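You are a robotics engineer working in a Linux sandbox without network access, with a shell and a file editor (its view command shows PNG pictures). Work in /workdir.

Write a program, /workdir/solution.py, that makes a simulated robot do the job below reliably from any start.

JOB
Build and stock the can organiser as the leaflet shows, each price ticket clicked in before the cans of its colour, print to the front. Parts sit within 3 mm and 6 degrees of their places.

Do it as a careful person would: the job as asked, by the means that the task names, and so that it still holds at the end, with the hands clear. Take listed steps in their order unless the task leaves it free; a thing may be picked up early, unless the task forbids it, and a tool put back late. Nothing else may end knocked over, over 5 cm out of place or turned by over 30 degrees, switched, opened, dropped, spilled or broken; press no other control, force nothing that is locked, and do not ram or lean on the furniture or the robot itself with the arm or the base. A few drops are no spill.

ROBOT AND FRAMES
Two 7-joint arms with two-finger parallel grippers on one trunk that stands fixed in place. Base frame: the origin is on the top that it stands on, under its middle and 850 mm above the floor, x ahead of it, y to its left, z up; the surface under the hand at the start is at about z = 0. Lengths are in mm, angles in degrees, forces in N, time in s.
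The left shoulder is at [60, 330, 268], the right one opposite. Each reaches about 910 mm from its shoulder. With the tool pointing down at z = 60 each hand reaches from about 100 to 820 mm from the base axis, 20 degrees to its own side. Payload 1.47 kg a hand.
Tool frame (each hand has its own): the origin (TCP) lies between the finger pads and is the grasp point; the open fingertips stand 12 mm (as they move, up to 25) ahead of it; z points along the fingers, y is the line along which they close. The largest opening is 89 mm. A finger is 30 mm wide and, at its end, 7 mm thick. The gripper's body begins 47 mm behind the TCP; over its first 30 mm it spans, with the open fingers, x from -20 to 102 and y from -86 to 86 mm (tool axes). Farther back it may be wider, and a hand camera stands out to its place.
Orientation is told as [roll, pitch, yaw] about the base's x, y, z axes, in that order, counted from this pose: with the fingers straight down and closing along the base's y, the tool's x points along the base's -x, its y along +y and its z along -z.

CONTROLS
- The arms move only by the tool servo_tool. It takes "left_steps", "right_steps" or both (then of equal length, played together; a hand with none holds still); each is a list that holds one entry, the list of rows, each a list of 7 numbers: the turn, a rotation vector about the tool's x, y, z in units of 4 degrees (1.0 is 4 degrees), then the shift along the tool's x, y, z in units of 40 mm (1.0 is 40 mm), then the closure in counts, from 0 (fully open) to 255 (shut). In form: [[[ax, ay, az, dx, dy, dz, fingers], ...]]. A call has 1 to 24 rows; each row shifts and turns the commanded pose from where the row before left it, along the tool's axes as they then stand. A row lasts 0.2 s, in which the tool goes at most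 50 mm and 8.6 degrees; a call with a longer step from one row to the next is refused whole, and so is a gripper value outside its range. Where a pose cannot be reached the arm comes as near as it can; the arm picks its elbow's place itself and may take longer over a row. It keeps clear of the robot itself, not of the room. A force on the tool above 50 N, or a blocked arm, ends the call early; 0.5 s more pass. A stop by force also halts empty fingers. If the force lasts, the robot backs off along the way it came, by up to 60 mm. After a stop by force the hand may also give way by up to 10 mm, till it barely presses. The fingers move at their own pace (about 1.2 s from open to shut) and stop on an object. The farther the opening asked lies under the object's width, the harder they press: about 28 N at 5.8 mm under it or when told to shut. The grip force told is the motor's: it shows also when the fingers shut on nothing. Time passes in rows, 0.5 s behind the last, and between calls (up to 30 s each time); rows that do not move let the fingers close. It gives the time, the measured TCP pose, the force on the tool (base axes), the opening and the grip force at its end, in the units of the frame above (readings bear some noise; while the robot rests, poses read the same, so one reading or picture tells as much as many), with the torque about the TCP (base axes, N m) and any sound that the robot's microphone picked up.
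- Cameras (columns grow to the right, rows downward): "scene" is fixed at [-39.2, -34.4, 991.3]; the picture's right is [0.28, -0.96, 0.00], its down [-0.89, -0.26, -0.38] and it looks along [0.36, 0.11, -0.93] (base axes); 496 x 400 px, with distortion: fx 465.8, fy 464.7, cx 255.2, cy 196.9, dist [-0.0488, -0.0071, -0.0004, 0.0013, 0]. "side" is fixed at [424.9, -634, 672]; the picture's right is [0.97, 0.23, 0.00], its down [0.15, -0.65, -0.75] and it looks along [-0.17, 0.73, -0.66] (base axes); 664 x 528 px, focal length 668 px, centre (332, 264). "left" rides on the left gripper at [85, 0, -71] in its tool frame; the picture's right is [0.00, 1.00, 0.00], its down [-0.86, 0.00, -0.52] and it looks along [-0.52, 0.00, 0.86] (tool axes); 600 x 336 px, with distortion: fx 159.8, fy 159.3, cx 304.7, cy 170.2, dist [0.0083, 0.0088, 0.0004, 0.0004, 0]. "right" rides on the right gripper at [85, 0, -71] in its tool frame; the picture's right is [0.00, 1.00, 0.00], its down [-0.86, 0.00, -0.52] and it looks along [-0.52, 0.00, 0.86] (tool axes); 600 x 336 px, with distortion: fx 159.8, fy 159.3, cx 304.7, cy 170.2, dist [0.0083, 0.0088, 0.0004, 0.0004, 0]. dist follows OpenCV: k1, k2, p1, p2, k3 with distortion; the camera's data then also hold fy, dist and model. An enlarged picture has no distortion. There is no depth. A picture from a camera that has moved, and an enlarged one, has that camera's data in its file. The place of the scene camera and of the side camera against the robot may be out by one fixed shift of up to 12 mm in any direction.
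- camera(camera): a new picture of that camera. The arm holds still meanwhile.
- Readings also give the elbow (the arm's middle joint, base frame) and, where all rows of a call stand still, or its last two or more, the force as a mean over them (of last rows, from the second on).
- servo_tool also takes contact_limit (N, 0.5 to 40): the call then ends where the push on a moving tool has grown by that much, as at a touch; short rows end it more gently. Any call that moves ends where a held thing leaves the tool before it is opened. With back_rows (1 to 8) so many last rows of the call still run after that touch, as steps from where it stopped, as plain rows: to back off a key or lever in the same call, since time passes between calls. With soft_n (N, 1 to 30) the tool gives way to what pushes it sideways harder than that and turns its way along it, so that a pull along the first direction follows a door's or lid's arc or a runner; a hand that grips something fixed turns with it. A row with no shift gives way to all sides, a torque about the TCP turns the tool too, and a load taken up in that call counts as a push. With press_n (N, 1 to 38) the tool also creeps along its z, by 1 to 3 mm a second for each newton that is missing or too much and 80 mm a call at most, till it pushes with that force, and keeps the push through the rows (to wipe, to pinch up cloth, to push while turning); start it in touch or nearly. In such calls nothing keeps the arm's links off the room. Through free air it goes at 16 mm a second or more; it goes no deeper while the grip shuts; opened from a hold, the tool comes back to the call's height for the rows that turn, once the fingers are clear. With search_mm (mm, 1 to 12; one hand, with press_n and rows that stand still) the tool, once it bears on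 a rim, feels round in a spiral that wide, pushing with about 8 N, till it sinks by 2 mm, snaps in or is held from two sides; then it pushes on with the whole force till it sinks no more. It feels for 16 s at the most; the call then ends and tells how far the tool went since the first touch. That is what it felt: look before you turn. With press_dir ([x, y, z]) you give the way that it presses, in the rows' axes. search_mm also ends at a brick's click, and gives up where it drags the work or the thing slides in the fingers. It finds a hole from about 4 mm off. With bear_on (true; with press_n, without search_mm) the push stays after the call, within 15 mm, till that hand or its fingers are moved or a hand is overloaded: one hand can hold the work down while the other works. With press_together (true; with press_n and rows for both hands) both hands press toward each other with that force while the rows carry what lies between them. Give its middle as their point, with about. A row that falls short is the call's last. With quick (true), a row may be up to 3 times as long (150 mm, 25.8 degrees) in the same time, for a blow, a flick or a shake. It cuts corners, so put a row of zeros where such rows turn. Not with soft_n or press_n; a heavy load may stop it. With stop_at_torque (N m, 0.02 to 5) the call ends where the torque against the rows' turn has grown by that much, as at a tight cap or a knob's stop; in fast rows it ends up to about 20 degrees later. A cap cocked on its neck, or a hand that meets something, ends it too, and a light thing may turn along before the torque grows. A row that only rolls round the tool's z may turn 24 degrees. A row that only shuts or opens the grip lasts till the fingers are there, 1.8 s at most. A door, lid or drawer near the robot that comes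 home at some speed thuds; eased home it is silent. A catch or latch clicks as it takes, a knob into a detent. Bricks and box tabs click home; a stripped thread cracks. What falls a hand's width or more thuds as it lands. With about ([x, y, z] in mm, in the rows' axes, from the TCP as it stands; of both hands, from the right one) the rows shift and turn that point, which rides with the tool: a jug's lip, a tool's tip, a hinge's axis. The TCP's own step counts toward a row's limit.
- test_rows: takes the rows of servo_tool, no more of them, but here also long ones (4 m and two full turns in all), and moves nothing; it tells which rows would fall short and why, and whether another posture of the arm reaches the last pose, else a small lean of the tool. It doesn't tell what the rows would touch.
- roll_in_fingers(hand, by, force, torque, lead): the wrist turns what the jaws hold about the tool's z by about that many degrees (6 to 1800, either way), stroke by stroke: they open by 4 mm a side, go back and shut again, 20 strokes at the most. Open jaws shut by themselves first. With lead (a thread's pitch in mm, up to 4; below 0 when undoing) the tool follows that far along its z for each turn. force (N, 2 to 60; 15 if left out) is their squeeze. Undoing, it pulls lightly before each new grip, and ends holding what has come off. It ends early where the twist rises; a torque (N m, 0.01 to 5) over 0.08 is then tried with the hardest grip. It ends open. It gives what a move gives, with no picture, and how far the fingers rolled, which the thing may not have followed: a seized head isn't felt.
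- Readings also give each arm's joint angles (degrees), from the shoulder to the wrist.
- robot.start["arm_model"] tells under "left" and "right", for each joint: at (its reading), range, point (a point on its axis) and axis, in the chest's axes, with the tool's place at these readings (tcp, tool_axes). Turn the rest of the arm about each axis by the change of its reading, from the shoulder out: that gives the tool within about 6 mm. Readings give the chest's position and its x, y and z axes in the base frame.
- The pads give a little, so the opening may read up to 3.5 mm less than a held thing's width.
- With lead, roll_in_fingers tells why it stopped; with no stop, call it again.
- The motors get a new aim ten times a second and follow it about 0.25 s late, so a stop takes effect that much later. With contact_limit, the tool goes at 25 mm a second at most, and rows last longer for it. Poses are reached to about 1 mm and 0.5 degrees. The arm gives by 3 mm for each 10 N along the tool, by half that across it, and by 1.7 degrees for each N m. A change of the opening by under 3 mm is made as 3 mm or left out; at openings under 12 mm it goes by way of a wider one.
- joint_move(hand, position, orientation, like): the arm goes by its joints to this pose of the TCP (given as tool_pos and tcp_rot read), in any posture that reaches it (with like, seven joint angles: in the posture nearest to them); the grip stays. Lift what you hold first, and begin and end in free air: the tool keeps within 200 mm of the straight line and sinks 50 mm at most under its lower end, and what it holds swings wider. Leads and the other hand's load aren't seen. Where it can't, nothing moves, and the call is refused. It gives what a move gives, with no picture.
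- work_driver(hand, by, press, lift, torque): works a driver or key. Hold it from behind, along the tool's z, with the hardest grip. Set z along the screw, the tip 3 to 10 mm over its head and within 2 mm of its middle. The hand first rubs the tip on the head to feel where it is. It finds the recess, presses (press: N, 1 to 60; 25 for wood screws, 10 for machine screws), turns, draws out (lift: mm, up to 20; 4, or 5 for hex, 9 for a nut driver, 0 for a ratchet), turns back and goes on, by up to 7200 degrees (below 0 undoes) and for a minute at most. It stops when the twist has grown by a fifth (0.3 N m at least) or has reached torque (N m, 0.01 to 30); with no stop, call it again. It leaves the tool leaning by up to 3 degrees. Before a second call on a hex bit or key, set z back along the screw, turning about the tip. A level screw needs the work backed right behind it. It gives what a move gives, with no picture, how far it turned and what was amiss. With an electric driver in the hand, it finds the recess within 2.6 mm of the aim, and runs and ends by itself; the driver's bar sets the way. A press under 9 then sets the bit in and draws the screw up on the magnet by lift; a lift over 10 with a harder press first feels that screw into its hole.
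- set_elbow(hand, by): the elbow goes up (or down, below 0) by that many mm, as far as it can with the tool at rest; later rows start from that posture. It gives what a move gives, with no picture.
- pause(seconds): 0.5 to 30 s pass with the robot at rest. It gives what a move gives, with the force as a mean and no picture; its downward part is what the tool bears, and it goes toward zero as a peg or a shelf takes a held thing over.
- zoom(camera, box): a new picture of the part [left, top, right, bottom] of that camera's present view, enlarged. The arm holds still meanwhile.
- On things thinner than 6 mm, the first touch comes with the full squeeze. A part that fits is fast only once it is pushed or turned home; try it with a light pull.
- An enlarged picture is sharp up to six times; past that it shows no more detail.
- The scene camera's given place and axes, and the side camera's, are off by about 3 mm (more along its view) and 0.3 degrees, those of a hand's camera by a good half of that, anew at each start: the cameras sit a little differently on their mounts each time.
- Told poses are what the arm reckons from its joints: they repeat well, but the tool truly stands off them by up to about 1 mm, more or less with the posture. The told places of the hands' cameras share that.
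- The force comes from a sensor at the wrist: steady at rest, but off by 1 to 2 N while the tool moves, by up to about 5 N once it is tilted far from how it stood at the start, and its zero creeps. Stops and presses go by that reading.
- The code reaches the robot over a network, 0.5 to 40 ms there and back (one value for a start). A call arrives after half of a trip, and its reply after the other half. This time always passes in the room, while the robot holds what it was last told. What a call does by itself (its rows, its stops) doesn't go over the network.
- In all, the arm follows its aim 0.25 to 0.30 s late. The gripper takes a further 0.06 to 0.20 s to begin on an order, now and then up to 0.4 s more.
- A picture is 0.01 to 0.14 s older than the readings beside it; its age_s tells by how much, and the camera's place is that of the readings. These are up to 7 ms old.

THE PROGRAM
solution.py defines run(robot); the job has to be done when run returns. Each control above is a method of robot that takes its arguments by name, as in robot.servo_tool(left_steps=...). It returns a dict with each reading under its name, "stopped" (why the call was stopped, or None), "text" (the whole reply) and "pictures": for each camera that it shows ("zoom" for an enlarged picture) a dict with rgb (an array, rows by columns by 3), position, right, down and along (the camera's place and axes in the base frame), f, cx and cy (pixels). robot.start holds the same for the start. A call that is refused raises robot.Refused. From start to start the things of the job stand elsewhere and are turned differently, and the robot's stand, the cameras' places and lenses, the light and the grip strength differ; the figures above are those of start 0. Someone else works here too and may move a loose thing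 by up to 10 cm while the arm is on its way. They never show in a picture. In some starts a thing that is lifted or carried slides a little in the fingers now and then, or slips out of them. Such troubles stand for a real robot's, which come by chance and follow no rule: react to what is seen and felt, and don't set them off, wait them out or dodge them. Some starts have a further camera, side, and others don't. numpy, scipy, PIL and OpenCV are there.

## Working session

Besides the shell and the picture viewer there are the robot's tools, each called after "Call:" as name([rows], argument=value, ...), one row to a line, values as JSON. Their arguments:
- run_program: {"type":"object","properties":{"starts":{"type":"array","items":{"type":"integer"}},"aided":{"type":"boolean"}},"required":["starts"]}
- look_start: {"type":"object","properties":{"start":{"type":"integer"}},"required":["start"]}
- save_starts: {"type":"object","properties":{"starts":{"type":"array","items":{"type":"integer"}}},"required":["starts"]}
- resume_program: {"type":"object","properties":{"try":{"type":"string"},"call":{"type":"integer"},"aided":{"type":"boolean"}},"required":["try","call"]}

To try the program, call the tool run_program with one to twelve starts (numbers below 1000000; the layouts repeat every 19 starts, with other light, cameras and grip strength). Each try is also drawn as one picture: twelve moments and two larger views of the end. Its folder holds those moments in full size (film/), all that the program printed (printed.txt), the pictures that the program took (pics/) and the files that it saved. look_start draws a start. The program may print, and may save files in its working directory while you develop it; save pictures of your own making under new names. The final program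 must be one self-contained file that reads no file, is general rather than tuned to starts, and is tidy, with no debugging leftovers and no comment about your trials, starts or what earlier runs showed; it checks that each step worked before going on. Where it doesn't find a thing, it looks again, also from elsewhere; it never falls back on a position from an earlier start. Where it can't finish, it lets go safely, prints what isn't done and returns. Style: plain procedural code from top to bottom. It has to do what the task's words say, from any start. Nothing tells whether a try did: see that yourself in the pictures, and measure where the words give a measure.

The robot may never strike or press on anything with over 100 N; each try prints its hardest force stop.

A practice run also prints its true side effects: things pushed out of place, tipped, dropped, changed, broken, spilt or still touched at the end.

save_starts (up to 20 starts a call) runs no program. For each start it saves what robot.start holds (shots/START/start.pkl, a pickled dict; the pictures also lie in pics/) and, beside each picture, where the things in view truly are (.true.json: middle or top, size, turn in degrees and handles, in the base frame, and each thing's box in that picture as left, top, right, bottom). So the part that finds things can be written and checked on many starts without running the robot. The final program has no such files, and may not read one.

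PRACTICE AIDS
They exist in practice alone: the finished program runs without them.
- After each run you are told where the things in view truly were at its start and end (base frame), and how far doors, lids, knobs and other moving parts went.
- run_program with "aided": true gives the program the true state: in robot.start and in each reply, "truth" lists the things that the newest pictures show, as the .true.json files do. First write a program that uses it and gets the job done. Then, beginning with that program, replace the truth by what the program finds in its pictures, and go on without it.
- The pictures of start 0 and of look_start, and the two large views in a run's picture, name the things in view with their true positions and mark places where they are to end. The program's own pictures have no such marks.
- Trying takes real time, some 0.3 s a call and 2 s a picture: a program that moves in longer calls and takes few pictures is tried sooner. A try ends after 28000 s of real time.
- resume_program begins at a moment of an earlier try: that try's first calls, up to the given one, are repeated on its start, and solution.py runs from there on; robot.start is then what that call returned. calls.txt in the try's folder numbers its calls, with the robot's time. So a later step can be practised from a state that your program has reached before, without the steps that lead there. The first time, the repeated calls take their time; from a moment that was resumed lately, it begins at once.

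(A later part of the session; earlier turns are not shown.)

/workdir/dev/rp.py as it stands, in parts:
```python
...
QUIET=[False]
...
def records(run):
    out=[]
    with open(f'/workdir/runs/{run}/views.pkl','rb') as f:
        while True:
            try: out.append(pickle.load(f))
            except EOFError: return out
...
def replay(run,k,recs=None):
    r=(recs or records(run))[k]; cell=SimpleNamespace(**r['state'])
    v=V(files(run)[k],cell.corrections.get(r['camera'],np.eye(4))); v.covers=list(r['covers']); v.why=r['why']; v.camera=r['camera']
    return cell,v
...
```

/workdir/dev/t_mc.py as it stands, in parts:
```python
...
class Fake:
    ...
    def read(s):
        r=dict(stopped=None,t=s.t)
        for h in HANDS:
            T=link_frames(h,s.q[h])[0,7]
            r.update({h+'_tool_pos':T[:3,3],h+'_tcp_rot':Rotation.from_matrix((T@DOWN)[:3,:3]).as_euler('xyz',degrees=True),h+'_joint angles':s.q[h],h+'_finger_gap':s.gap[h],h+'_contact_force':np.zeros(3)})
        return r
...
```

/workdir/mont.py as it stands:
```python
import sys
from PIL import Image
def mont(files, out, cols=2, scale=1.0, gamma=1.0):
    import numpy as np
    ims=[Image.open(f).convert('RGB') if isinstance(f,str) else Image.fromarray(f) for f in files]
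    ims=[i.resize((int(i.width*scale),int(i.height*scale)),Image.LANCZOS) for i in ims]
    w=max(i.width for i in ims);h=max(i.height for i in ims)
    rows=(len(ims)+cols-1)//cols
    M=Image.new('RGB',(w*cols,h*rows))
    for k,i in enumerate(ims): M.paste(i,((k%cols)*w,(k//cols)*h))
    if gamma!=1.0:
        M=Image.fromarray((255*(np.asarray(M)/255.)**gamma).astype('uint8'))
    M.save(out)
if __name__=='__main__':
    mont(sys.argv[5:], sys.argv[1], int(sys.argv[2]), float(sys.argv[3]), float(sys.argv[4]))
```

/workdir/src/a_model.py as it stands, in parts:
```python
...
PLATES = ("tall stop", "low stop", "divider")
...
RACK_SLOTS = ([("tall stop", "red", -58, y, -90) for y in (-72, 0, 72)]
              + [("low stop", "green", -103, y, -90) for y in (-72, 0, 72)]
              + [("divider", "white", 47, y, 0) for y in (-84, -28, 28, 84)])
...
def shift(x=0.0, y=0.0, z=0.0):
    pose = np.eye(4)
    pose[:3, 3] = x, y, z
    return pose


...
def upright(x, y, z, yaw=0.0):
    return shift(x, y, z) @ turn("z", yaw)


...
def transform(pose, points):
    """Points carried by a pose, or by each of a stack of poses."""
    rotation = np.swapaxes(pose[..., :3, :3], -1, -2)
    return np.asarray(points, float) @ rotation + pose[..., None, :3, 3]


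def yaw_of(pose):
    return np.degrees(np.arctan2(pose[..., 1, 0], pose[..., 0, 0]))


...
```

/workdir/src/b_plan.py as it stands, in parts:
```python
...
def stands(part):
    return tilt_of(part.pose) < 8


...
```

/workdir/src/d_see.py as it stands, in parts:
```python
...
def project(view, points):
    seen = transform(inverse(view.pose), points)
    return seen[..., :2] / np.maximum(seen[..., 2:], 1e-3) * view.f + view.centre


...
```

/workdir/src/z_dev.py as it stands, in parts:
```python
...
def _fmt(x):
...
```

```bash
cd /workdir && sed -n 360,690p src/e_job.py
```

```text
        empty = other(cell.active)
        set_fingers(cell, empty, release_gap(held.width) if empty == giver else open_gap(taking.width))
        servo(cell, empty, (cell.aim[empty] @ shift(z=-30), 7), (cell.aim[empty] @ shift(z=-70), 20))
        log(cell, "HANDED OVER", cell.active == taker)  # DEV
    take_turn(cell, cell.active)


def is_caught(cell, hand):
    """Feel whether the tabs of the held part are in their slots: there they cannot be moved aside."""
    held, start = cell.held[hand], cell.aim[hand].copy()
    aside = (start @ held.in_hand)[:3, 0 if held.part.kind == "divider" else 1] * (7, 7, 0)
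    start[2, 3] = tool_pose(cell, hand)[2, 3] + 2.5
    servo(cell, hand, (start, 5))
    caught = servo(cell, hand, (shift(*aside) @ start, 1), contact_limit=4) is not None
    log(cell, "  caught", caught, tool_pose(cell, hand)[:3, 3] - start[:3, 3], reading(cell, hand, "contact_force"))  # DEV
    servo(cell, hand, (start, 5), (shift(z=-2.5) @ start, 3))
    return caught


def find_slot(cell, hand, goal):
    """Bring the tabs of the held part into their slots, feeling for them if need be."""
    along = unit((goal @ cell.held[hand].in_hand)[:3, 0] * (1, 1, 0))
    for offset in (0, 5, -5, 10, -10):
        aim = shift(*along * offset) @ goal
        above = come_down(cell, hand, aim, TAB_DEPTH + SAG + 6, 12)
        log(cell, "  down", above, offset, reading(cell, hand, "contact_force"), cell.heard)  # DEV
        if above is None or not holds(cell, hand):
            return False
        # A part that stops too high either stands on the rim or has slid down in the fingers.
        if above > 2.5 and (above < 7.5 or is_caught(cell, hand)):
            press_down(cell, hand, 3, press_n=10)
        elif above > 2.5 and "sank" not in press_down(cell, hand, 2, press_n=12, search_mm=4):
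            if "snap" not in cell.heard and not is_caught(cell, hand):
                rise(cell, hand, 14)
                continue
        return True
    return False


def click_home(cell, hand):
    """Press the held ticket down until it clicks, or at least holds against a light pull."""
    for force in (14, 22, 32):
        if "snap" not in cell.heard:
            press_down(cell, hand, 5, press_n=force)
    if "snap" in cell.heard:
        return True
    servo(cell, hand, (shift(z=0.5) @ tool_pose(cell, hand), 3))
    return servo(cell, hand, (shift(z=5) @ cell.aim[hand], 0.5), contact_limit=3) is not None


def insert(cell, hand, seat, click):
    """Lower the held part into a place. Returns whether it went home."""
    goal = seat @ inverse(cell.held[hand].in_hand)
    cell.heard = []
    if cell.held[hand].part.kind == "can":
        above = come_down(cell, hand, goal, 100, 12)
        log(cell, "  down", above, reading(cell, hand, "contact_force"), cell.heard)  # DEV
        return above is not None and above < SAG + 5 and holds(cell, hand)
    return find_slot(cell, hand, goal) and (not click or click_home(cell, hand))


def deliver(cell, step, stopover):
    """Carry the held part to its seat, or to a stopover, and put it in. Returns False if it slips out."""
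    part, misses = cell.held[cell.active].part, 0
    for _ in range(9):
        hand, seat = cell.active, seat_pose(cell.base, step)
        if not holds(cell, hand):
            return False
        plan = plan_delivery(cell, hand, cell.held[hand], seat if stopover is None else stopover)
        if plan is None or misses == 2:
            slots = stopovers(cell, part, seat) if in_reach(cell, part, seat) else free_slots(cell, part)
            slots = (slot for slot in slots if plan_delivery(cell, hand, cell.held[hand], slot))
            stopover, misses = next(slots, None) if tilt_of(cell.held[hand].in_hand @ DOWN) < 50 else None, 0
            log(cell, "NO DELIVERY", stopover)  # DEV
            if stopover is None and plan is None:
                hand_over(cell, seat)
        elif not arrive(cell, hand, plan.posture):
            continue
        elif stopover is None and not see_base(cell):
            find_base(cell)
        else:
            look(cell, hand, part.pose, (90, 90, 50)) if "truth" in cell.readings else None  # DEV
            log(cell, "  load", truth(cell, part))  # DEV
            over = cell.aim[hand]
            seat = (seat_pose(cell.base, step) if stopover is None else stopover) @ turn("z", plan.spin)
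            if insert(cell, hand, seat, click=part.kind == "ticket" and stopover is None):
                let_go(cell, hand)
                part.pose, part.step = seat, step if stopover is None else None
                return True
            rise(cell, hand, over[2, 3] - cell.aim[hand][2, 3])
            misses += 1
    raise RuntimeError(f"the {part.kind} does not go into its place")


# ---------------------------------------------------------------------------------------------
# The job

def misfit(cell, part, pose):
    """How far the middle of a part at this pose is from where it belongs."""
    middle = shift(z=SIZES[part.kind][2] / 2)
    return apart(pose @ middle, seat_pose(cell.base, part.step) @ middle)[0]


def overhang(cell, part, pose):
    """How far the top of a plate at this pose stands behind its slot, or before it."""
    top = transform(pose, [(0, 0, SIZES[part.kind][2])])
    return transform(inverse(seat_pose(cell.base, part.step)), top)[0, 1]


def is_off(cell, part, pose):
    """Whether a can stands too far aside, or a plate leans in its slot."""
    if part.kind == "can":
        return misfit(cell, part, pose) > 1.6
    return part.kind in PLATES and abs(overhang(cell, part, pose)) > 2.3


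def look_from_behind(cell, part):
    """Bring a camera over a part in the organiser, from where the cans hide least. Returns whether it did."""
    poses = [upright(*part.pose[:2, 3], 250, yaw_of(cell.base) + yaw) @ shift(30) @ DOWN
             for yaw in range(105, 256, 25)]
    return any(hover(cell, hand, poses) for hand in active_first(cell))


def move_can(cell, part):
    """Move a can over to the middle of its place. Returns whether a hand could get at it."""
    plan = plan_transfer(cell, part, part.pose)
    if plan and grip(cell, plan):
        pose = upright(*seat_pose(cell.base, part.step)[:3, 3], yaw_of(part.pose))
        servo(cell, plan.hand, (shift(z=2) @ cell.aim[plan.hand], 2))
        come_down(cell, plan.hand, pose @ inverse(cell.held[plan.hand].in_hand), 2, 5)
        let_go(cell, plan.hand)
        part.pose = pose
    return plan is not None


def push_upright(cell, part):
    """Push a leaning plate upright with the side of the fingers. Returns whether a hand could get at it."""
    seat, gap, stroke, height = seat_pose(cell.base, part.step), 16, 11, 70
    away = seat[:3, 1] * np.sign(overhang(cell, part, part.pose))
    top = shift(*away * (FINGER_WIDTH / 2 + 2 + stroke)) @ seat @ shift(z=SIZES[part.kind][2] - 10)
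    for lean, hand in product((0, 25, -25), active_first(cell)):
        tools = np.array([top @ turn("zy", (spin, lean)) @ DOWN @ shift(z=-fingertip(gap)) for spin in (90, -90)])
        if hover(cell, hand, tools[room_for(obstacles(cell, part), tools, gap) > 1], height):
            break
    else:
        return False
    over = cell.aim[hand]
    beside = shift(z=-height) @ over
    set_fingers(cell, hand, gap)
    above = come_down(cell, hand, beside, 16, 0)
    if above is not None and above < 4:
        servo(cell, hand, (shift(*away * -stroke) @ beside, 1), contact_limit=5)
        log(cell, "  pushed", (tool_pose(cell, hand) - beside)[:3, 3], reading(cell, hand, "contact_force"))  # DEV
        servo(cell, hand, (beside, 3))
    rise(cell, hand, over[2, 3] - cell.aim[hand][2, 3])
    part.pose = seat
    return look_from_behind(cell, part)


def settle(cell, part):
    """Check a part that has been put in, and right it if need be. One that is out of its place is loose again."""
    stocked = any(item.kind == "can" and item.step is not None for item in cell.parts)
    for tries_left in (3, 2, 1, 0):
        # Once there are cans, they may hide a plate or a ticket.
        if not see_part(cell, part) and (part.kind == "can" or not stocked):
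            if not see_base(cell):
                find_base(cell)
            find_again(cell, part, part.pose[:3, 3])
        log(cell, "  check", inverse(seat_pose(cell.base, part.step)) @ part.pose, misfit(cell, part, part.pose), overhang(cell, part, part.pose))  # DEV
        backwards = part.kind == "ticket" and apart(part.pose, seat_pose(cell.base, part.step))[1] > 90
        if misfit(cell, part, part.pose) > 7 or backwards or not stands(part):
            log(cell, "OUT OF ITS PLACE")  # DEV
            part.step = None
            return
        if not tries_left or not is_off(cell, part, part.pose):
            return
        log(cell, "RIGHTING", part.step)  # DEV
        righting = move_can if part.kind == "can" else push_upright
        if not righting(cell, part):
            return


def inspect(cell, kinds):
    """Look the organiser over from two sides, and see to the parts of these kinds that seem to be off."""
    parts = [part for part in cell.parts if part.step is not None and part.kind in kinds]
    measured = []
    for _, view in islice(views_over(cell, cell.base[:3, 3], (230, 230, 111), 270), 2):
        pose, share = fit_base(cell, view, cell.base)
        if share > 0.45:
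            move_base(cell, pose)
            measured.append([measure_part(view, part) for part in parts])
            log(cell, "inspect", share, [pose is not None and (misfit if part.kind == "can" else overhang)(cell, part, pose) for part, pose in zip(parts, measured[-1])])  # DEV
    for part, poses in zip(parts, zip(*measured)):
        off = [is_off(cell, part, pose) for pose in poses if pose is not None]
        if (all(off) or any(off) and part.kind in PLATES) and look_from_behind(cell, part):
            log(cell, "suspect", part.step)  # DEV
            settle(cell, part)


def make_room(cell):
    """Slide the base, by the foot of a plate in it, to where the hands can reach all of its places."""
    handles = [part for part in cell.parts if part.step is not None and part.kind in ("tall stop", "divider")]
    goal = cell.base[0, 3] + (best_slide(cell) if handles else 0)
    # The best handle is pulled square to its face, on a line through the middle of the base.
    handles.sort(key=lambda part: abs(part.pose[1, 3] - cell.base[1, 3]) + 100 * abs(part.pose[0, 0]))
    for handle in handles[:2] * 2:
        slide = goal - cell.base[0, 3]
        if abs(slide) < 8 or handle.step is None:
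            continue
        plan = plan_transfer(cell, handle, shift(slide) @ levelled(handle.pose), deeper=SIZES[handle.kind][2] - 47)
        if plan and grip(cell, plan):
            hand, start, before = plan.hand, tool_pose(cell, plan.hand), handle.pose
            servo(cell, hand, (shift(slide + 8 * np.sign(slide)) @ cell.aim[hand], 2), contact_limit=38)
            log(cell, "  slid", tool_pose(cell, hand)[:3, 3] - start[:3, 3], reading(cell, hand, "contact_force"))  # DEV
            servo(cell, hand, (shift(-7 * np.sign(slide)) @ cell.aim[hand], 2))
            move = shift(*(tool_pose(cell, hand) - start)[:2, 3])
            let_go(cell, hand)
            handle.pose = before
            move_base(cell, move @ cell.base)
            if not see_base(cell):
                find_base(cell)
            settle(cell, handle)


def try_step(cell, step):
    """Fetch a part and put it in, or get as far with that as the parts allow."""
    kind, colour = LEAFLET[step][:2]
    plan = plan_step(cell, step)
    if kind in PLATES and (not plan or plan.cost > 22 and stands(plan.part)):
        make_room(cell)
        plan = plan_step(cell, step)
    if not plan and not any(cell.failed.values()):
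        raise RuntimeError(f"no hand can bring a {colour} {kind} to its place")
    if not plan:
        cell.failed = {hand: [] for hand in HANDS}
        return
    part = plan.part
    log(cell, step, part.kind, part.colour, plan.hand, "lean", plan.lean, "cost", plan.cost, plan.stopover)  # DEV
    if not grip(cell, plan):
        return
    origin = part.pose
    if stands(part) and all(apart(origin, slot)[0] > 20 for _, slot in cell.vacated):
        cell.vacated.append((kind, levelled(origin)))
    rise(cell, plan.hand, carry_height(cell, part))
    if not deliver(cell, step, plan.stopover):
        log(cell, "SLIPPED OUT", cell.heard)  # DEV
        last = part.pose[:3, 3]
        cell.held, part.pose = dict.fromkeys(HANDS), origin
        if np.linalg.norm((last - origin[:3, 3])[:2]) > 20:
            find_again(cell, part, last)
    elif part.step is not None:
        settle(cell, part)


def open_steps(cell):
    done = [part.step for part in cell.parts]
    return [step for step in range(len(LEAFLET)) if step not in done]


def build(cell, end):
    """Do the leaflet's steps before this one, each until its part sits in its place."""
    tries = [0] * end
    while min(open_steps(cell), default=end) < end:
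        step = open_steps(cell)[0]
        tries[step] += 1
        if tries[step] > 12:
            raise RuntimeError(f"the {LEAFLET[step][0]} could not be put in")
        try_step(cell, step)


def do_job(cell):
    """Put the plates in and look them over, then the same with the cans and tickets."""
    build(cell, sum(kind in PLATES for kind, *_ in LEAFLET))
    make_room(cell)
    inspect(cell, PLATES)
    build(cell, len(LEAFLET))
    inspect(cell, ("can", "tall stop"))
    build(cell, len(LEAFLET))


def set_down(cell):
    """Put what a hand still holds back where it came from, or else on what is below it."""
    hand, held = cell.active, cell.held[cell.active]
    if held and holds(cell, hand):
        plans = (plan_delivery(cell, hand, held, slot) for slot in free_slots(cell, held.part))
        over_rack = postures(hand, upright(*cell.anchor[:2] - (0, 130 * (hand == "right")), 230) @ DOWN)
        for posture in [plan.posture for plan in plans if plan] + list(over_rack[:4]):
            if arrive(cell, hand, posture):
                break
        servo(cell, hand, (shift(z=-cell.aim[hand][2, 3]) @ cell.aim[hand], 4), contact_limit=5)
        let_go(cell, hand)
    cell.held = dict.fromkeys(HANDS)


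def report(cell):
    crooked = [part.step for part in cell.parts
               if part.step is not None and misfit(cell, part, part.pose) > TOLERANCE]
    undone = [f"{LEAFLET[step][1]} {LEAFLET[step][0]}" for step in sorted(open_steps(cell) + crooked)]
    print("Not in place: " + ", ".join(undone) if undone else "The organiser is built and stocked.")


def new_cell(robot):
    """All that is known about the robot and its surroundings."""
    cell = SimpleNamespace(robot=robot, readings=dict(robot.start), heard=[], active="right", rest={},
                           held=dict.fromkeys(HANDS), counts=dict.fromkeys(HANDS, 0), corrections={},
                           failed={hand: [] for hand in HANDS}, margins=MARGINS[0],
                           anchor=None, base=None, parts=[], vacated=[])
    cell.aim = {hand: tool_pose(cell, hand) for hand in HANDS}
    cell.mounts = {hand: inverse(cell.aim[hand]) @ camera_pose(robot.start["pictures"][hand]) for hand in HANDS}
    return cell


def run(robot):
    cell = new_cell(robot)
    try:
        survey(cell)
        do_job(cell)
    except Exception as trouble:
        log(cell, "TROUBLE", __import__("traceback").format_exc())  # DEV
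        print("Stopped:", trouble)
        set_down(cell)
    for hand in cell.rest:
        if np.abs(joints_of(cell, hand) - cell.rest[hand]).max() > 5:
            travel(cell, hand, cell.rest[hand])
    report(cell)
    log(cell, "end", _time.time() - _T0)  # DEV
```

```bash
cd /workdir && grep -v '^ *[0-9]* #[0-9]* v[0-9]* ~' runs/031_start222/log.txt | grep -E 'check|inspect|suspect|RIGHT|seen|slid|OUT|LOST' | cut -c1-220 | head -70
```

```text
  79 #69 v22   seen <249.3 578.7 16.0|-90.1> 1.0 (0.13 0.10) 0.09 
  98 #83 v24   seen <245.0 294.6 18.0|-172.3> 1.0 (0.32 0.19) 0.12 
  98 #83 v24   check <-0.2 0.3 0.0|-179.9> 0.26 0.11
 104 #88 v25   seen <249.0 506.8 16.0|-90.0> 1.0 (0.21 0.16) 0.12 
 122 #102 v27   seen <307.0 302.8 18.0|-172.4> 0.92 (3.1 0.35) 0.35 
 122 #102 v27   check <-3.1 0.2 0.0|180.0> 3.1 0.68
 129 #106 v28   seen <249.1 433.8 16.0|-90.0> 1.0 (0.19 0.10) 0.09 
 148 #120 v30   seen <179.5 284.9 18.0|-172.2> 0.92 (0.44 0.28) 0.18 
 148 #120 v30   check <-0.1 -0.4 0.0|-179.8> 0.55 -0.66
 156 #125 v31   seen <204.1 578.7 16.0|-90.0> 1.0 (0.17 0.25) 0.22 
 176 #139 v33   seen <325.2 188.8 18.0|-172.4> 1.0 (0.54 0.13) 0.04 
 176 #139 v33   check <-0.3 0.4 0.0|179.9> 0.53 0.41
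 180 #144 v34   seen <203.8 506.8 16.0|-90.0> 1.0 (0.10 0.18) 0.15 
 198 #158 v36   seen <260.2 180.0 18.0|-172.1> 1.0 (0.46 0.36) 0.22 
 198 #158 v36   check <0.0 0.5 0.0|-179.7> 0.38 0.30
 203 #163 v37   seen <203.7 434.7 16.0|-90.0> 1.0 (0.10 0.16) 0.12 
 222 #177 v39   seen <195.3 170.9 18.0|-172.4> 1.0 (0.55 0.05) 0.03 
 222 #177 v39   check <0.5 0.2 0.0|-180.0> 0.55 0.17
 229 #183 v40   seen <353.0 590.0 16.0|-0.0> 1.0 (0.18 0.35) 0.34 
 248 #197 v42   seen <349.6 253.8 18.0|-82.3> 1.0 (0.35 0.08) 0.02 
 248 #197 v42   check <-0.3 -0.2 0.0|-179.9> 0.35 -0.24
 253 #202 v43   seen <352.8 534.1 16.0|-0.0> 1.0 (0.21 0.38) 0.37 
 260 #206 v43 SLIPPED OUT ()
 263 #210 v44   seen <353.4 534.0 16.0|-0.0> 1.0 (0.38 0.04) 0.35 
 282 #224 v46   seen <284.5 245.5 18.0|-82.3> 1.0 (0.18 0.32) 0.31 
 282 #224 v46   check <0.0 -0.2 0.0|-179.9> 0.33 -0.47
 287 #229 v47   seen <353.2 478.2 16.0|-0.0> 1.0 (0.25 0.29) 0.29 
 307 #243 v49   seen <219.9 236.6 18.0|97.5> 1.0 (0.51 0.16) 0.03 
 307 #243 v49   check <0.4 -0.3 0.0|-0.2> 0.52 -0.36
 312 #248 v50   seen <353.4 422.6 16.0|-0.0> 1.0 (0.01 0.01) 0.01 
 332 #263 v52   seen <154.2 228.1 18.0|97.9> 0.98 (0.64 0.20) 0.06 
 332 #263 v52   check <0.6 0.1 0.0|0.2> 0.63 0.06
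 332 #263 v52    slide 0 13.2
 338 #266 v53 inspect 0.86 (0.20 0.08 0.24 -0.19 -0.21 0.19 0.01 -0.49 -0.15 0.33)
 345 #270 v54 inspect 0.90 (0.13 0.00 0.14 -0.39 -0.18 0.36 -0.20 -0.06 -0.31 0.04)
 354 #275 v55   seen <379.1 -6.9 16.0|-1.0> 0.53 (1.7 1.0) 0.00 
 379 #291 v57   seen <248.6 262.3 18.0|99.0> 0.47 (1.6 1.3) 0.00 
 379 #291 v57   check <-1.5 0.5 0.0|1.3> 1.6 0.51
 379 #291 v57 RIGHTING 10
 383 #295 v58   seen <248.4 262.6 18.0|99.0> 0.46 (0.36 0.00) 0.00 
 397 #306 v59   seen <250.0 263.9 18.0|99.0> 0.47 (1.1 0.00) 0.00 
 397 #306 v59   check <-0.1 -1.1 0.0|1.3> 1.1 -1.1
 404 #311 v60   seen <379.7 -78.7 16.0|23.0> 0.44 (0.57 4.0) 0.00 
 429 #327 v62   seen <313.2 273.2 18.0|98.0> 0.45 (1.2 0.38) 0.00 
 429 #327 v62   check <0.3 1.2 0.0|0.4> 1.2 1.2
 440 #332 v63   seen <279.5 -78.3 16.0|0.0> 0.45 (0.58 1.0) 0.00 
 464 #348 v65   seen <182.2 255.6 18.0|-82.0> 0.47 (1.4 0.32) 0.00 
 464 #348 v65   check <0.5 1.3 0.0|-179.7> 1.4 1.3
 469 #352 v66   seen <279.1 64.9 16.0|24.0> 0.51 (1.1 1.00) 0.00 
 492 #367 v68   seen <255.4 209.7 18.0|97.0> 0.46 (0.81 0.64) 0.00 
 492 #367 v68   check <0.2 0.8 0.0|-0.6> 0.81 0.78
 498 #371 v69   seen <279.4 -6.7 16.0|49.0> 0.52 (0.81 2.0) 0.00 
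 522 #387 v71   seen <322.0 217.8 18.0|97.0> 0.43 (0.71 0.67) 0.00 
 522 #387 v71   check <-0.7 -0.0 0.0|-0.7> 0.71 -0.01
 542 #396 v72   seen <380.5 64.8 16.0|-24.0> 0.49 (0.70 0.00) 0.00 
 567 #412 v74   seen <190.2 200.8 18.0|95.0> 0.48 (1.1 2.7) 0.00 
 567 #412 v74   check <0.4 1.1 0.0|-2.7> 1.1 1.1
 571 #416 v75   seen <199.8 65.2 16.0|-90.2> 1.0 (0.57 0.32) 0.24 
 597 #432 v77   seen <329.4 162.5 18.0|7.3> 1.0 (0.21 0.16) 0.09 
 597 #432 v77   check <0.0 0.2 0.0|-0.1> 0.19 0.17
 604 #437 v78   seen <199.6 -79.2 16.0|-90.2> 1.0 (0.89 0.28) 0.02 
 625 #452 v80   seen <264.5 152.8 18.0|7.3> 1.0 (0.60 0.85) 0.83 
 625 #452 v80   check <0.2 -0.6 0.0|-0.2> 0.40 -0.13
 632 #456 v81   seen <199.6 -7.5 16.0|-90.0> 0.90 (0.42 0.09) 0.09 
 655 #472 v83   seen <199.2 143.4 18.0|7.5> 0.73 (1.0 1.8) 1.8 
 655 #472 v83   check <-0.0 -1.0 0.0|-0.1> 1.5 -2.0
 666 #481 v84 inspect 0.70 (0.13 0.48 -0.12 0.22 1.2 0.86 1.3 0.51 1.3)
 673 #484 v85 inspect 0.65 (0.15 False -0.14 0.10 1.6 0.82 1.6 0.51 0.89)
 678 #485 v85 suspect 13
 679 #487 v86   seen <255.1 210.1 18.0|98.0> 0.54 (0.85 0.98) 0.00 
```

```bash
cd /workdir && tail -32 runs/031_start209/log.txt | cut -c1-260; echo; tail -45 runs/031_start221/log.txt | cut -c1-220; cat dev/t_b.py; cat dev/rp.py
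```

```text
 162 #136 v33 ~  reached -0.26 (0.60 -0.10 0.10)
 163 #137 v33 ~  grip 4.1 (0.80 -0.10 0.00)
 163 #137 v33 ~  grip 4.1 (0.80 -0.10 0.00)
 169 #140 v33 STOP joint_move stopped (right hand): the held thing left the tool; the commanded pose is now the measured one
 169 #140 v33 HEARD thud
 169 #140 v33 SLIPPED OUT (thud)
 169 #140 v33 LOST low stop green <205.0 379.0 16.0|-89.8> (244.8 88.1 135.8) (thud)
 193 #157 v37 spotted low stop green <343.1 106.3 23.3|91.9> 0.28 tilt 5.7  (0.27 0.23 0.19 0.16 0.14 0.13 0.05 0.04 0.00 0.00 0.00 0.00 0.00 0.49 0.28 0.18 0.17 0.00)
 216 #169 v41 spotted low stop green <204.8 222.6 15.7|90.9> 0.38 tilt 0.99  (0.24 0.20 0.19 0.18 0.14 0.06 0.05 0.04 0.03 0.00 0.00 0.00 0.00 0.38 0.23 0.30 0.24 0.00)
 240 #182 v45 spotted low stop green <204.8 255.2 16.9|86.8> 0.43 tilt 5.2  (0.41 0.39 0.38 0.28 0.19 0.17 0.13 0.11 0.10 0.09 0.09 0.09 0.07 0.00 0.00 0.41 0.34 0.43 0.34 0.00)
 265 #194 v49 spotted low stop green <205.9 273.3 20.4|94.3> 0.34 tilt 14.9  (0.17 0.16 0.16 0.14 0.14 0.14 0.13 0.13 0.07 0.06 0.00 0.00 0.00 0.27 0.34 0.14 0.12 0.00)
 298 #211 v53 spotted low stop green <354.8 14.6 21.0|91.6> 0.22 tilt 4.9  (0.15 0.14 0.11 0.11 0.10 0.10 0.07 0.00 0.00 0.00 0.00 0.00 0.00 0.00 0.18 0.14 0.21 0.22 0.00)
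 329 #228 v57 spotted low stop green <24.9 214.5 18.7|26.8> 0.30 tilt 55.9  (0.30 0.28 0.26 0.24 0.22 0.19 0.18 0.17 0.17 0.15 0.15 0.10 0.09 0.05 0.00 0.29 0.28 0.28 0.26 0.00)
 354 #242 v61 spotted low stop green <513.0 34.0 3.7|77.9> 0.33 tilt 1.9  (0.28 0.25 0.24 0.24 0.24 0.20 0.18 0.17 0.08 0.06 0.06 0.05 0.05 0.05 0.00 0.33 0.19 0.24 0.23 0.00)
 354 #242 v61 TROUBLE Traceback (most recent call last):
  File "solution.py", line 2084, in run
    do_job(cell)
    ~~~~~~^^^^^^
  File "solution.py", line 2040, in do_job
    build(cell, sum(kind in PLATES for kind, *_ in LEAFLET))
    ~~~~~^^^^^^^^^^^^^^^^^^^^^^^^^^^^^^^^^^^^^^^^^^^^^^^^^^^
  File "solution.py", line 2035, in build
    try_step(cell, step)
    ~~~~~~~~^^^^^^^^^^^^
  File "solution.py", line 2017, in try_step
    find_again(cell, part, last)
    ~~~~~~~~~~^^^^^^^^^^^^^^^^^^
  File "solution.py", line 1606, in find_again
    raise RuntimeError(f"a {part.colour} {part.kind} was not found again")
RuntimeError: a green low stop was not found again

 367 #243 v61 end 660.2

 128 #102 v29 ~  base <322.8 220.8 18.0|93.5> moved (0.62 0.05) 0.84
 128 #102 v29   load 
 132 #104 v29   down -0.10 0 (-0.30 0.30 0.70) ()
 132 #104 v29 ~  let go (-0.30 0.30 0.70)
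 136 #108 v30   seen <319.1 282.7 18.0|-176.3> 1.0 (0.11 0.33) 0.28 
 136 #108 v30   check <0.1 -0.0 0.0|-179.8> 0.20 0.36
 136 #108 v30 1 tall stop red left lean 0 cost 7.7 None
 140 #112 v31 ~  carrier (0.57 0.04) 0.98
 140 #112 v31   seen <244.3 392.1 16.0|-89.8> 1.0 (0.12 0.10) 0.01 
 144 #114 v31 ~  reached -0.00 (0.20 0.20 -0.10)
 146 #115 v31 ~  grip 3.9 (0.10 0.10 0.00)
 146 #115 v31 ~  grip 3.9 (0.10 0.10 0.00)
 152 #120 v32 ~  base <322.6 220.6 18.0|93.4> moved (0.28 0.11) 0.88
 152 #120 v32   load 
 156 #122 v32   down -0.20 0 (-0.30 0.30 0.80) ()
 156 #122 v32 ~  let go (-0.30 0.30 0.80)
 160 #126 v33   seen <385.2 286.2 18.0|-176.6> 0.98 (0.40 0.55) 0.55 
 160 #126 v33   check <0.3 -0.2 0.0|180.0> 0.38 0.51
 160 #126 v33    slide 0 inf
 160 #126 v33    slide 25 inf
 160 #126 v33    slide -25 17.7
 169 #130 v34   seen <319.6 282.8 18.0|-176.4> 0.98 (0.61 0.25) 0.04 
 172 #132 v34 ~  reached -0.00 (0.20 0.20 0.00)
 174 #133 v34 ~  grip 3.9 (0.40 1.2 -0.10)
 174 #133 v34 ~  grip 3.9 (0.40 1.2 -0.10)
 178 #134 v34   slid (-25.1 -0.80 4.5) (11.2 1.8 1.3)
 180 #136 v34 ~  let go (3.7 -2.8 -4.3)
 184 #140 v35 ~  base <304.3 219.7 18.0|96.9> moved (5.5 3.6) 0.85
 185 #142 v36   seen <297.1 281.7 18.1|-173.6> 0.84 (0.40 0.86) 0.37 
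 185 #142 v36   check <0.4 0.4 0.1|179.4> 0.43 -0.07
 185 #142 v36 TROUBLE Traceback (most recent call last):
  File "solution.py", line 2084, in run
    do_job(cell)
    ~~~~~~^^^^^^
  File "solution.py", line 2040, in do_job
    build(cell, sum(kind in PLATES for kind, *_ in LEAFLET))
    ~~~~~^^^^^^^^^^^^^^^^^^^^^^^^^^^^^^^^^^^^^^^^^^^^^^^^^^^
  File "solution.py", line 2035, in build
    try_step(cell, step)
    ~~~~~~~~^^^^^^^^^^^^
  File "solution.py", line 2000, in try_step
    raise RuntimeError(f"no hand can bring a {colour} {kind} to its place")
RuntimeError: no hand can bring a red tall stop to its place

 191 #144 v36 end 353.8
exec(open('/workdir/dev/rp.py').read())
QUIET[0]=True
for run,step in (('027_start0',9),('027_start4',9),('027_start7',5),('027_start15',9)):
    R=records(run); cell,v=replay(run,len(R)-1,R)
    kind=LEAFLET[step][0]
    if not spare_parts(cell,step):
        l=[l for l in open(f'/workdir/runs/{run}/log.txt') if 'spotted '+kind in l][-1]; print('no part in state',l[:80])
        part=new_part(kind,LEAFLET[step][1],None)
        ks=[k for k in range(len(R)) if R[k]['why']=='views_over'][-4:]
        views=[replay(run,k,R)[1] for k in ks]
        c=np.array([float(x) for x in l.split('<')[1].split('|')[0].split()]); part.pose=upright(*c)
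        part.pose=spot_part(cell,views,part,c); cell.parts.append(part)
    pickle.dump((cell,step),open(f'/workdir/v/case_{run}.pkl','wb'))
    part=spare_parts(cell,step)[0]; print(run,'anchor',cell.anchor,'base',_fmt(cell.base),_fmt(part.pose),tilt_of(part.pose))
    cell.margins=MARGINS[1]
    blocks, pose = obstacles(cell, part), grasp_frame(part)
    lowest = transform(pose, profile(part.kind))[:, 2].min() - abs(pose[2, 1]) * SIZES[part.kind][1] / 2
    floor = block(shift(*pose[:2, 3], min(lowest, CARRIER_TOP) - 50), (400, 400, 50))
    rows=[]
    for tool,cost in all_grasps(kind):
        tilt,gap=tilt_of(pose@tool@DOWN),open_gap(grip_width(kind,tool))
        if tilt<62:
            g=tool_gaps(blocks+[floor],(pose@tool)[None],tool_balls(gap))[0]
            rows.append((g.min(),g.argmin(),len(g),tilt,gap,[len(stances_over(cell,h,part,pose@tool,5)) for h in HANDS]))
    for r in sorted(rows,key=lambda r:-r[0])[:8]: print('   ',_fmt(r))
import sys,json,glob,pickle,time,os
import numpy as np
sys.path.insert(0,'/workdir')
exec(''.join(open(f).read() for f in sorted(glob.glob('/workdir/src/[a-e]_*.py'))))
_d=open('/workdir/src/z_dev.py').read()
exec(_d[:_d.index('def log(')]+_d[_d.index('def heard('):_d.index('_N = [0]')])
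QUIET=[False]
def log(cell,*items,verbose=False):
    if not QUIET[0]: print(' '.join(_fmt(x) for x in items))
from dev.u import load,SH
from mont import mont
np.set_printoptions(suppress=True,precision=2,linewidth=200)
def files(run): return sorted(glob.glob(f'/workdir/runs/{run}/pics/*_zoom.png'),key=lambda f:int(os.path.basename(f).split('_')[0]))
def records(run):
    out=[]
    with open(f'/workdir/runs/{run}/views.pkl','rb') as f:
        while True:
            try: out.append(pickle.load(f))
            except EOFError: return out
def V(f,corr=np.eye(4)):
    p=load(f); v=as_view(p,corr); v.rgb=p['rgb']; v.calibrated=not np.allclose(corr,np.eye(4)); return v
def replay(run,k,recs=None):
    r=(recs or records(run))[k]; cell=SimpleNamespace(**r['state'])
    v=V(files(run)[k],cell.corrections.get(r['camera'],np.eye(4))); v.covers=list(r['covers']); v.why=r['why']; v.camera=r['camera']
    return cell,v
def draw(view,items,zoom=1,gamma=.7):
    im=cv2.resize((255*(view.rgb/255.)**gamma).astype('u1'),None,fx=zoom,fy=zoom,interpolation=cv2.INTER_CUBIC)
    for pts,col in items:
        for u,v in project(view,pts):
            if abs(u)<5000 and abs(v)<5000: cv2.circle(im,(int(((u+.5)*zoom-.5)*16),int(((v+.5)*zoom-.5)*16)),12,col,-1,cv2.LINE_AA,4)
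    return im
def outline(view,part): return transform(part.pose,part_edges(view,part.pose,part.kind,part.colour)[:,:3])
def things(cell):
    t=cell.readings.get('truth') or []
    return t['things'] if isinstance(t,dict) else t
def recal(run,R):
    out={}
    for h in HANDS:
        ks=[k for k,r in enumerate(R) if r['why']=='calibrate' and r['camera']==h][-2:]
        cv=[replay(run,k,R) for k in ks]; cell=cv[-1][0]
        pose,_=fit_base(cell,cv[-1][1],cell.base,(9,3,1.2))
        out[h]=camera_correction([v for _,v in cv],upright(*pose[:2,3],18,yaw_of(pose)),empty_slots(cell))
    return out
def replay2(run,k,R,corr):
    cell,v=replay(run,k,R)
    if v.camera in corr: v.pose=v.pose@inverse(cell.corrections.get(v.camera,np.eye(4)))@corr[v.camera]
    return cell,v
```

```bash
cd /workdir && export OMP_NUM_THREADS=1 OPENBLAS_NUM_THREADS=1 && grep -n -E 'LOST|spotted|SLIPPED' runs/031_start221/log.txt | cut -c1-200; cat dev/v_l.py; cat dev/x_drop2.py; ls v/case*; for r in 027_start0 027_start4 027_start7 027_start15; do echo $r; grep -E 'LOST|spotted [a-z]|SLIPPED|FORCED' runs/$r/log.txt | grep -v 'base spotted' | tail -3 | cut -c1-150; done
```

```text
2:   4 #5 v1 base spotted <316.6 219.7 18.0|93.5> (0.90 0.75 0.68)
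5:  27 #20 v4 base spotted <321.7 225.6 18.0|93.6> (0.89 0.59 0.61)
8:  37 #28 v7 base spotted <318.6 218.0 18.0|93.6> (0.99 0.67 0.63)
28:  89 #71 v21 SLIPPED OUT ()
32:  92 #75 v22 LOST tall stop red <244.4 536.2 15.6|-89.8> None ()
34: 108 #91 v27 spotted tall stop red <275.3 583.9 16.3|69.8> 0.88 tilt 96.2  (0.88 0.88 0.88 0.24 0.19 0.12 0.12 0.12 0.11 0.10 0.10 0.00 0.88 0.88 0.88 0.53 0.04)
exec(open('/workdir/dev/rp.py').read())
from PIL import Image
ims=[]
for a in sys.argv[2:]:
    run,k=a.split(':'); ims.append(draw(V(files(run)[int(k)]),[],1,.7))
n=int(sys.argv[1]); ims=[cv2.resize(i,(440,246)) for i in ims]; ims+=[ims[0]*0]*(-len(ims)%n)
Image.fromarray(np.vstack([np.hstack(ims[j:j+n]) for j in range(0,len(ims),n)])).save('v/a.png')


_deliver = deliver
_todo = {}
def deliver(cell, step, stopover):
    if _todo.pop(step, None):
        rng = _todo["rng"]; hand = cell.active; part = cell.held[hand].part; over = cell.aim[hand]
        h = rng.uniform(0, 55)
        off = part.pose[:3, 1] * rng.uniform(1.5, 3.5) * rng.choice([-1, 1]) + part.pose[:3, 0] * rng.normal() * 1.5
        servo(cell, hand, (shift(*off) @ shift(z=-h) @ over, 30))
        set_fingers(cell, hand, open_gap(cell.held[hand].width) + 4)
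        servo(cell, hand, (over, 30))
        set_fingers(cell, hand, 0)
        log(cell, "FORCED DROP from", carry_height(cell, part) - h, off)
    return _deliver(cell, step, stopover)


def run(robot):
    cell = new_cell(robot)
    try:
        survey(cell)
        rng = _todo["rng"] = np.random.default_rng(int(abs(cell.corrections["left"][0, 3]) * 1000))
        for step in (rng.integers(0, 3), rng.integers(3, 6), rng.integers(6, 10), rng.integers(16, 19)):
            _todo[int(step)] = True
        build(cell, 10)
        make_room(cell)
        inspect(cell, PLATES)
        for step in (16, 17, 18):
            for _ in range(8):
                if step in open_steps(cell):
                    try_step(cell, step)
    except (RuntimeError, robot.Refused) as trouble:
        print("Stopped:", trouble)
        set_down(cell)
    for hand in cell.rest:
        travel(cell, hand, cell.rest[hand])
    print("open", open_steps(cell))
    log(cell, "end", _time.time() - _T0)
v/case_027_start0.pkl
v/case_027_start15.pkl
v/case_027_start4.pkl
v/case_027_start7.pkl
027_start0
 448 #351 v70 SLIPPED OUT ()
 451 #355 v71 LOST divider white <355.2 222.5 16.0|-0.4> None ()
 468 #370 v76 spotted divider white <355.4 212.3 18.8|-0.2> 0.98 tilt 87.5 true d(-0.30 0.20 -0.80) yaw 0 tilt 88 (0.98 0.96 0.95 0.95 0.95 0.95 0.77 
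027_start4
 584 #419 v88 SLIPPED OUT ()
 587 #423 v89 LOST divider white <357.5 589.9 16.0|-0.4> None ()
 608 #439 v93 spotted divider white <336.4 603.5 22.6|-166.1> 0.93 tilt 107.7 true d(-1.7 -0.10 0.20) yaw 0 tilt 107 (0.93 0.93 0.93 0.64 0.58 0.56 0.
027_start7
 175 #153 v36 SLIPPED OUT ()
 178 #157 v37 LOST low stop green <208.0 429.1 16.0|-87.9> None ()
 207 #180 v42 spotted low stop green <178.9 422.0 19.5|-96.5> 0.86 tilt 114.8 true d(0.50 -1.0 -0.20) yaw 0 tilt 113 (0.86 0.85 0.85 0.82 0.41 0.40 0.
027_start15
 441 #334 v64 SLIPPED OUT ()
 444 #338 v65 LOST divider white <395.7 597.4 16.0|1.6> None ()
 465 #355 v69 spotted divider white <387.7 617.2 21.4|-178.5> 0.95 tilt 110.1 true d(-0.10 -0.30 -0.60) yaw 0 tilt 109 (0.95 0.95 0.94 0.62 0.61 0.52 
```

```bash
cd /workdir && export OMP_NUM_THREADS=1 OPENBLAS_NUM_THREADS=1 && python3 dev/v_l.py 3 031_start221:24 031_start221:25 031_start221:27 027_start0:73 027_start0:75 027_start4:90 027_start4:92 027_start7:39 027_start7:41 027_start15:66 027_start15:68 031_start209:55 && python3 dev/t_b.py 2>&1 | cut -c1-170
```

```text
no part in state  468 #370 v76 spotted divider white <355.4 212.3 18.8|-0.2> 0.98 tilt 87.5 true 
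027_start0 anchor [308.77 306.12   0.  ] base <286.2 57.4 18.0|0.3> <355.4 212.2 18.8|-0.2> 87.89620075683294
    (-4.4 19 38 35.0 66 (5 24))
    (-4.4 19 38 35.0 66 (5 24))
    (-4.8 19 38 15.0 66 (14 28))
    (-5.1 18 38 15.0 66 (14 28))
    (-6.7 18 38 35.0 66 (5 24))
    (-6.7 18 38 35.0 66 (5 24))
    (-10.4 19 38 0.00 66 (20 28))
    (-10.4 19 38 0.00 66 (11 28))
027_start4 anchor [309.73 501.96   0.  ] base <331.9 263.1 18.0|1.3> <336.4 603.5 22.6|-166.1> 107.72191630363747
    (-15.0 8 38 34.8 66 (0 0))
    (-15.0 8 38 34.8 66 (0 0))
    (-17.5 8 38 34.8 66 (0 0))
    (-17.5 8 38 34.8 66 (0 0))
    (-30.0 8 38 20.5 66 (0 0))
    (-30.0 8 38 20.5 66 (0 0))
    (-32.5 8 38 20.5 66 (0 0))
    (-32.5 8 38 20.5 66 (0 0))
027_start7 anchor [317.31 360.62   0.  ] base <315.2 102.9 18.0|2.9> <178.9 422.0 19.5|-96.5> 114.84032465491322
    (23.1 0 38 10.9 63 (0 0))
    (18.5 4 38 10.9 63 (0 0))
    (17.6 0 38 10.9 63 (0 0))
    (15.9 4 38 10.9 63 (0 0))
    (15.8 0 38 10.9 63 (0 0))
    (15.8 0 38 10.9 63 (0 0))
    (12.1 0 38 10.9 63 (0 0))
    (12.1 0 38 10.9 63 (0 0))
027_start15 anchor [349.24 507.74   0.  ] base <357.3 263.7 18.0|-1.0> <387.7 617.2 21.4|-178.5> 110.1190279792972
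    (-45.2 8 38 39.9 66 (0 0))
    (-45.2 8 38 39.9 66 (0 0))
    (-48.0 8 38 39.9 66 (0 0))
    (-48.0 8 38 39.9 66 (0 0))
    (-52.3 8 38 39.5 66 (0 0))
    (-52.3 8 38 39.5 66 (0 0))
    (-55.1 8 38 39.5 66 (0 0))
    (-55.1 8 38 39.5 66 (0 0))
```

View /workdir/v/a.png

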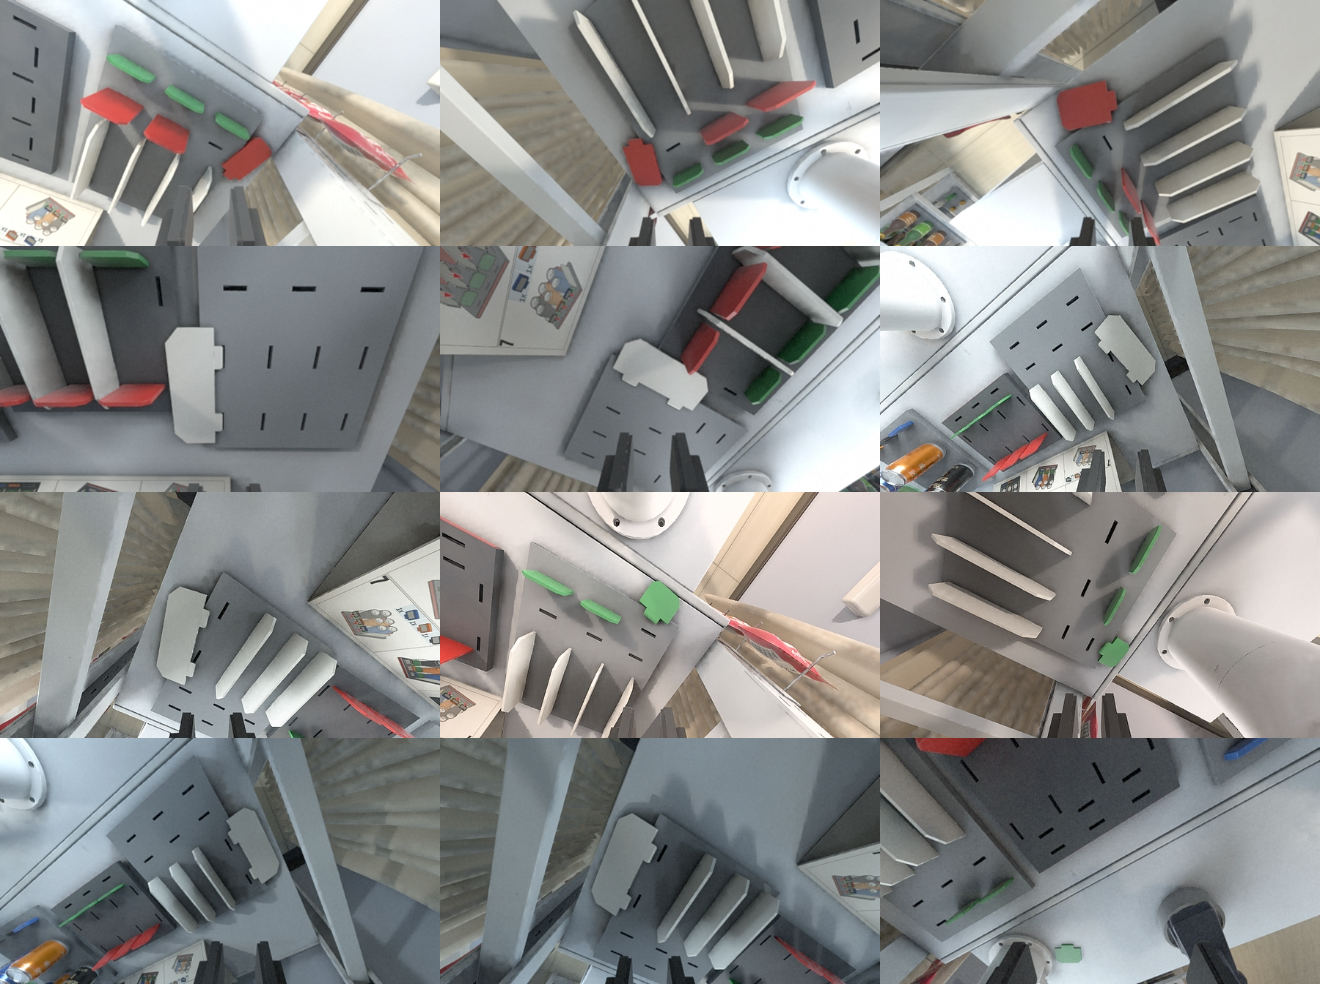

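```bash
cd /workdir && python3 -c "
from PIL import Image
import glob
a=Image.open('start0/pics/000_side.png').convert('RGB'); b=Image.open('start0/pics/000_scene.png').convert('RGB').resize((655,528))
im=Image.new('RGB',(a.width+b.width,528)); im.paste(a,(0,0)); im.paste(b,(a.width,0)); im.save('v/a.png')
"; ls runs/031_start221 runs/031_start221/film
```

```text
runs/031_start221:
calls.txt
film
film.png
log.txt
pics
printed.txt
replies.txt
solution.py
views.pkl

runs/031_start221/film:
00_0s.png
01_16s.png
02_35s.png
03_47s.png
04_59s.png
05_79s.png
06_92s.png
07_117s.png
08_129s.png
09_146s.png
10_178s.png
11_191s.png
```

View /workdir/v/a.png

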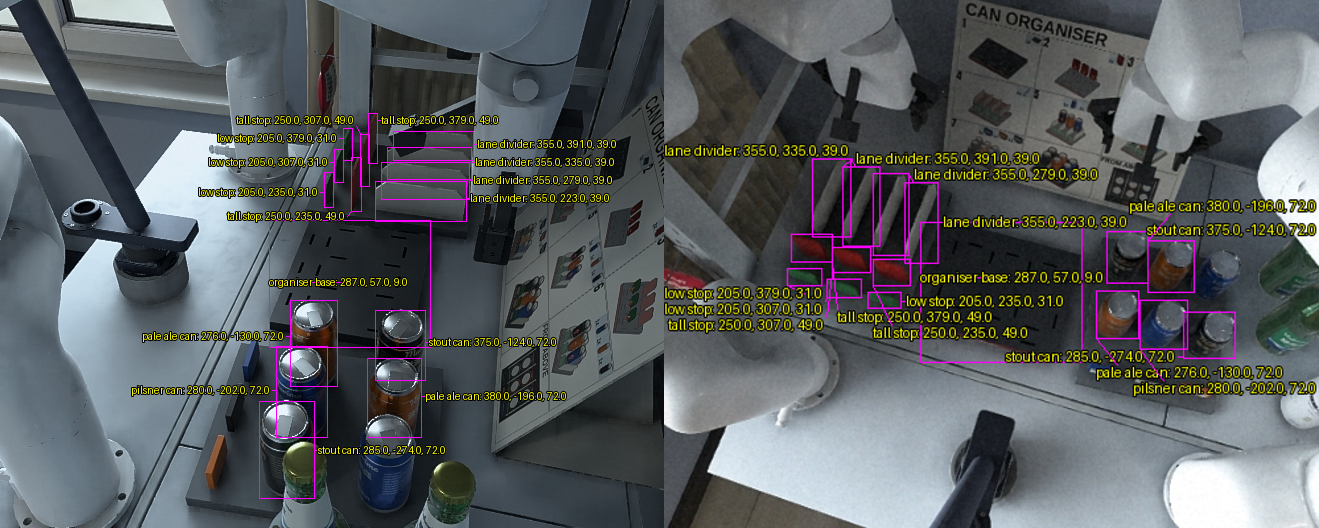

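```bash
cd /workdir && export OMP_NUM_THREADS=1 OPENBLAS_NUM_THREADS=1 && rm -rf src_bak_031 && cp -r src src_bak_031 && cat > dev/t_c.py <<'E'
exec(open('/workdir/dev/rp.py').read())
from PIL import Image
QUIET[0]=True
ims=[]
for run,ks in (('031_start221',(24,27)),('027_start15',(66,68)),('027_start7',(39,41))):
    R=records(run)
    for k in ks:
        cell,v=replay(run,k,R)
        known=[(p.kind,p.pose) for p in cell.parts if p.step is None and p.kind in PLATES and stands(p)]+[(a,b) for a,b in cell.vacated if a in PLATES]
        mids=np.mean([p[:3,3] for a,p in known],0); nom=np.mean([(x,y) for _,_,x,y,_ in RACK_SLOTS],0)
        yaw=np.mean([(yaw_of(p)+45)%90-45 for a,p in known])
        rack=upright(*cell.anchor[:2],16,yaw)
        if len(known)==10: rack=upright(*mids[:2],16,yaw)@shift(*-nom)
        # orthographic top view at z=16
        g=np.arange(-190,190,0.9); P=np.dstack([*np.meshgrid(g,g),np.zeros((len(g),)*2)])
        px=project(v,transform(rack,P.reshape(-1,3))).reshape(len(g),len(g),2).astype('f4')
        im=cv2.remap((255*(v.rgb/255.)**.7).astype('u1'),px[...,0],px[...,1],cv2.INTER_LINEAR)
        for x in (-130,-120,120,130,140):
            c=int((x+190)/.9); im[::6,c]=(255,0,255)
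        for y in (-120,-110,110,120):
            c=int((y+190)/.9); im[c,::6]=(0,255,255)
        ims.append(im); print(run,k,len(known),_fmt(rack),cell.anchor)
Image.fromarray(np.vstack([np.hstack(ims[:3]),np.hstack(ims[3:])])).save('v/a.png')
E
python3 dev/t_c.py
```

```text
031_start221 24 10 <303.6 463.6 16.0|0.1> [295.61 467.11   0.  ]
031_start221 27 10 <303.6 463.6 16.0|0.1> [295.61 467.11   0.  ]
027_start15 66 10 <351.3 512.1 16.0|1.7> [349.24 507.74   0.  ]
027_start15 68 10 <351.0 511.5 16.0|1.6> [349.24 507.74   0.  ]
027_start7 39 10 <314.2 362.1 16.0|2.3> [317.31 360.62   0.  ]
027_start7 41 10 <314.2 362.1 16.0|2.3> [317.31 360.62   0.  ]
```

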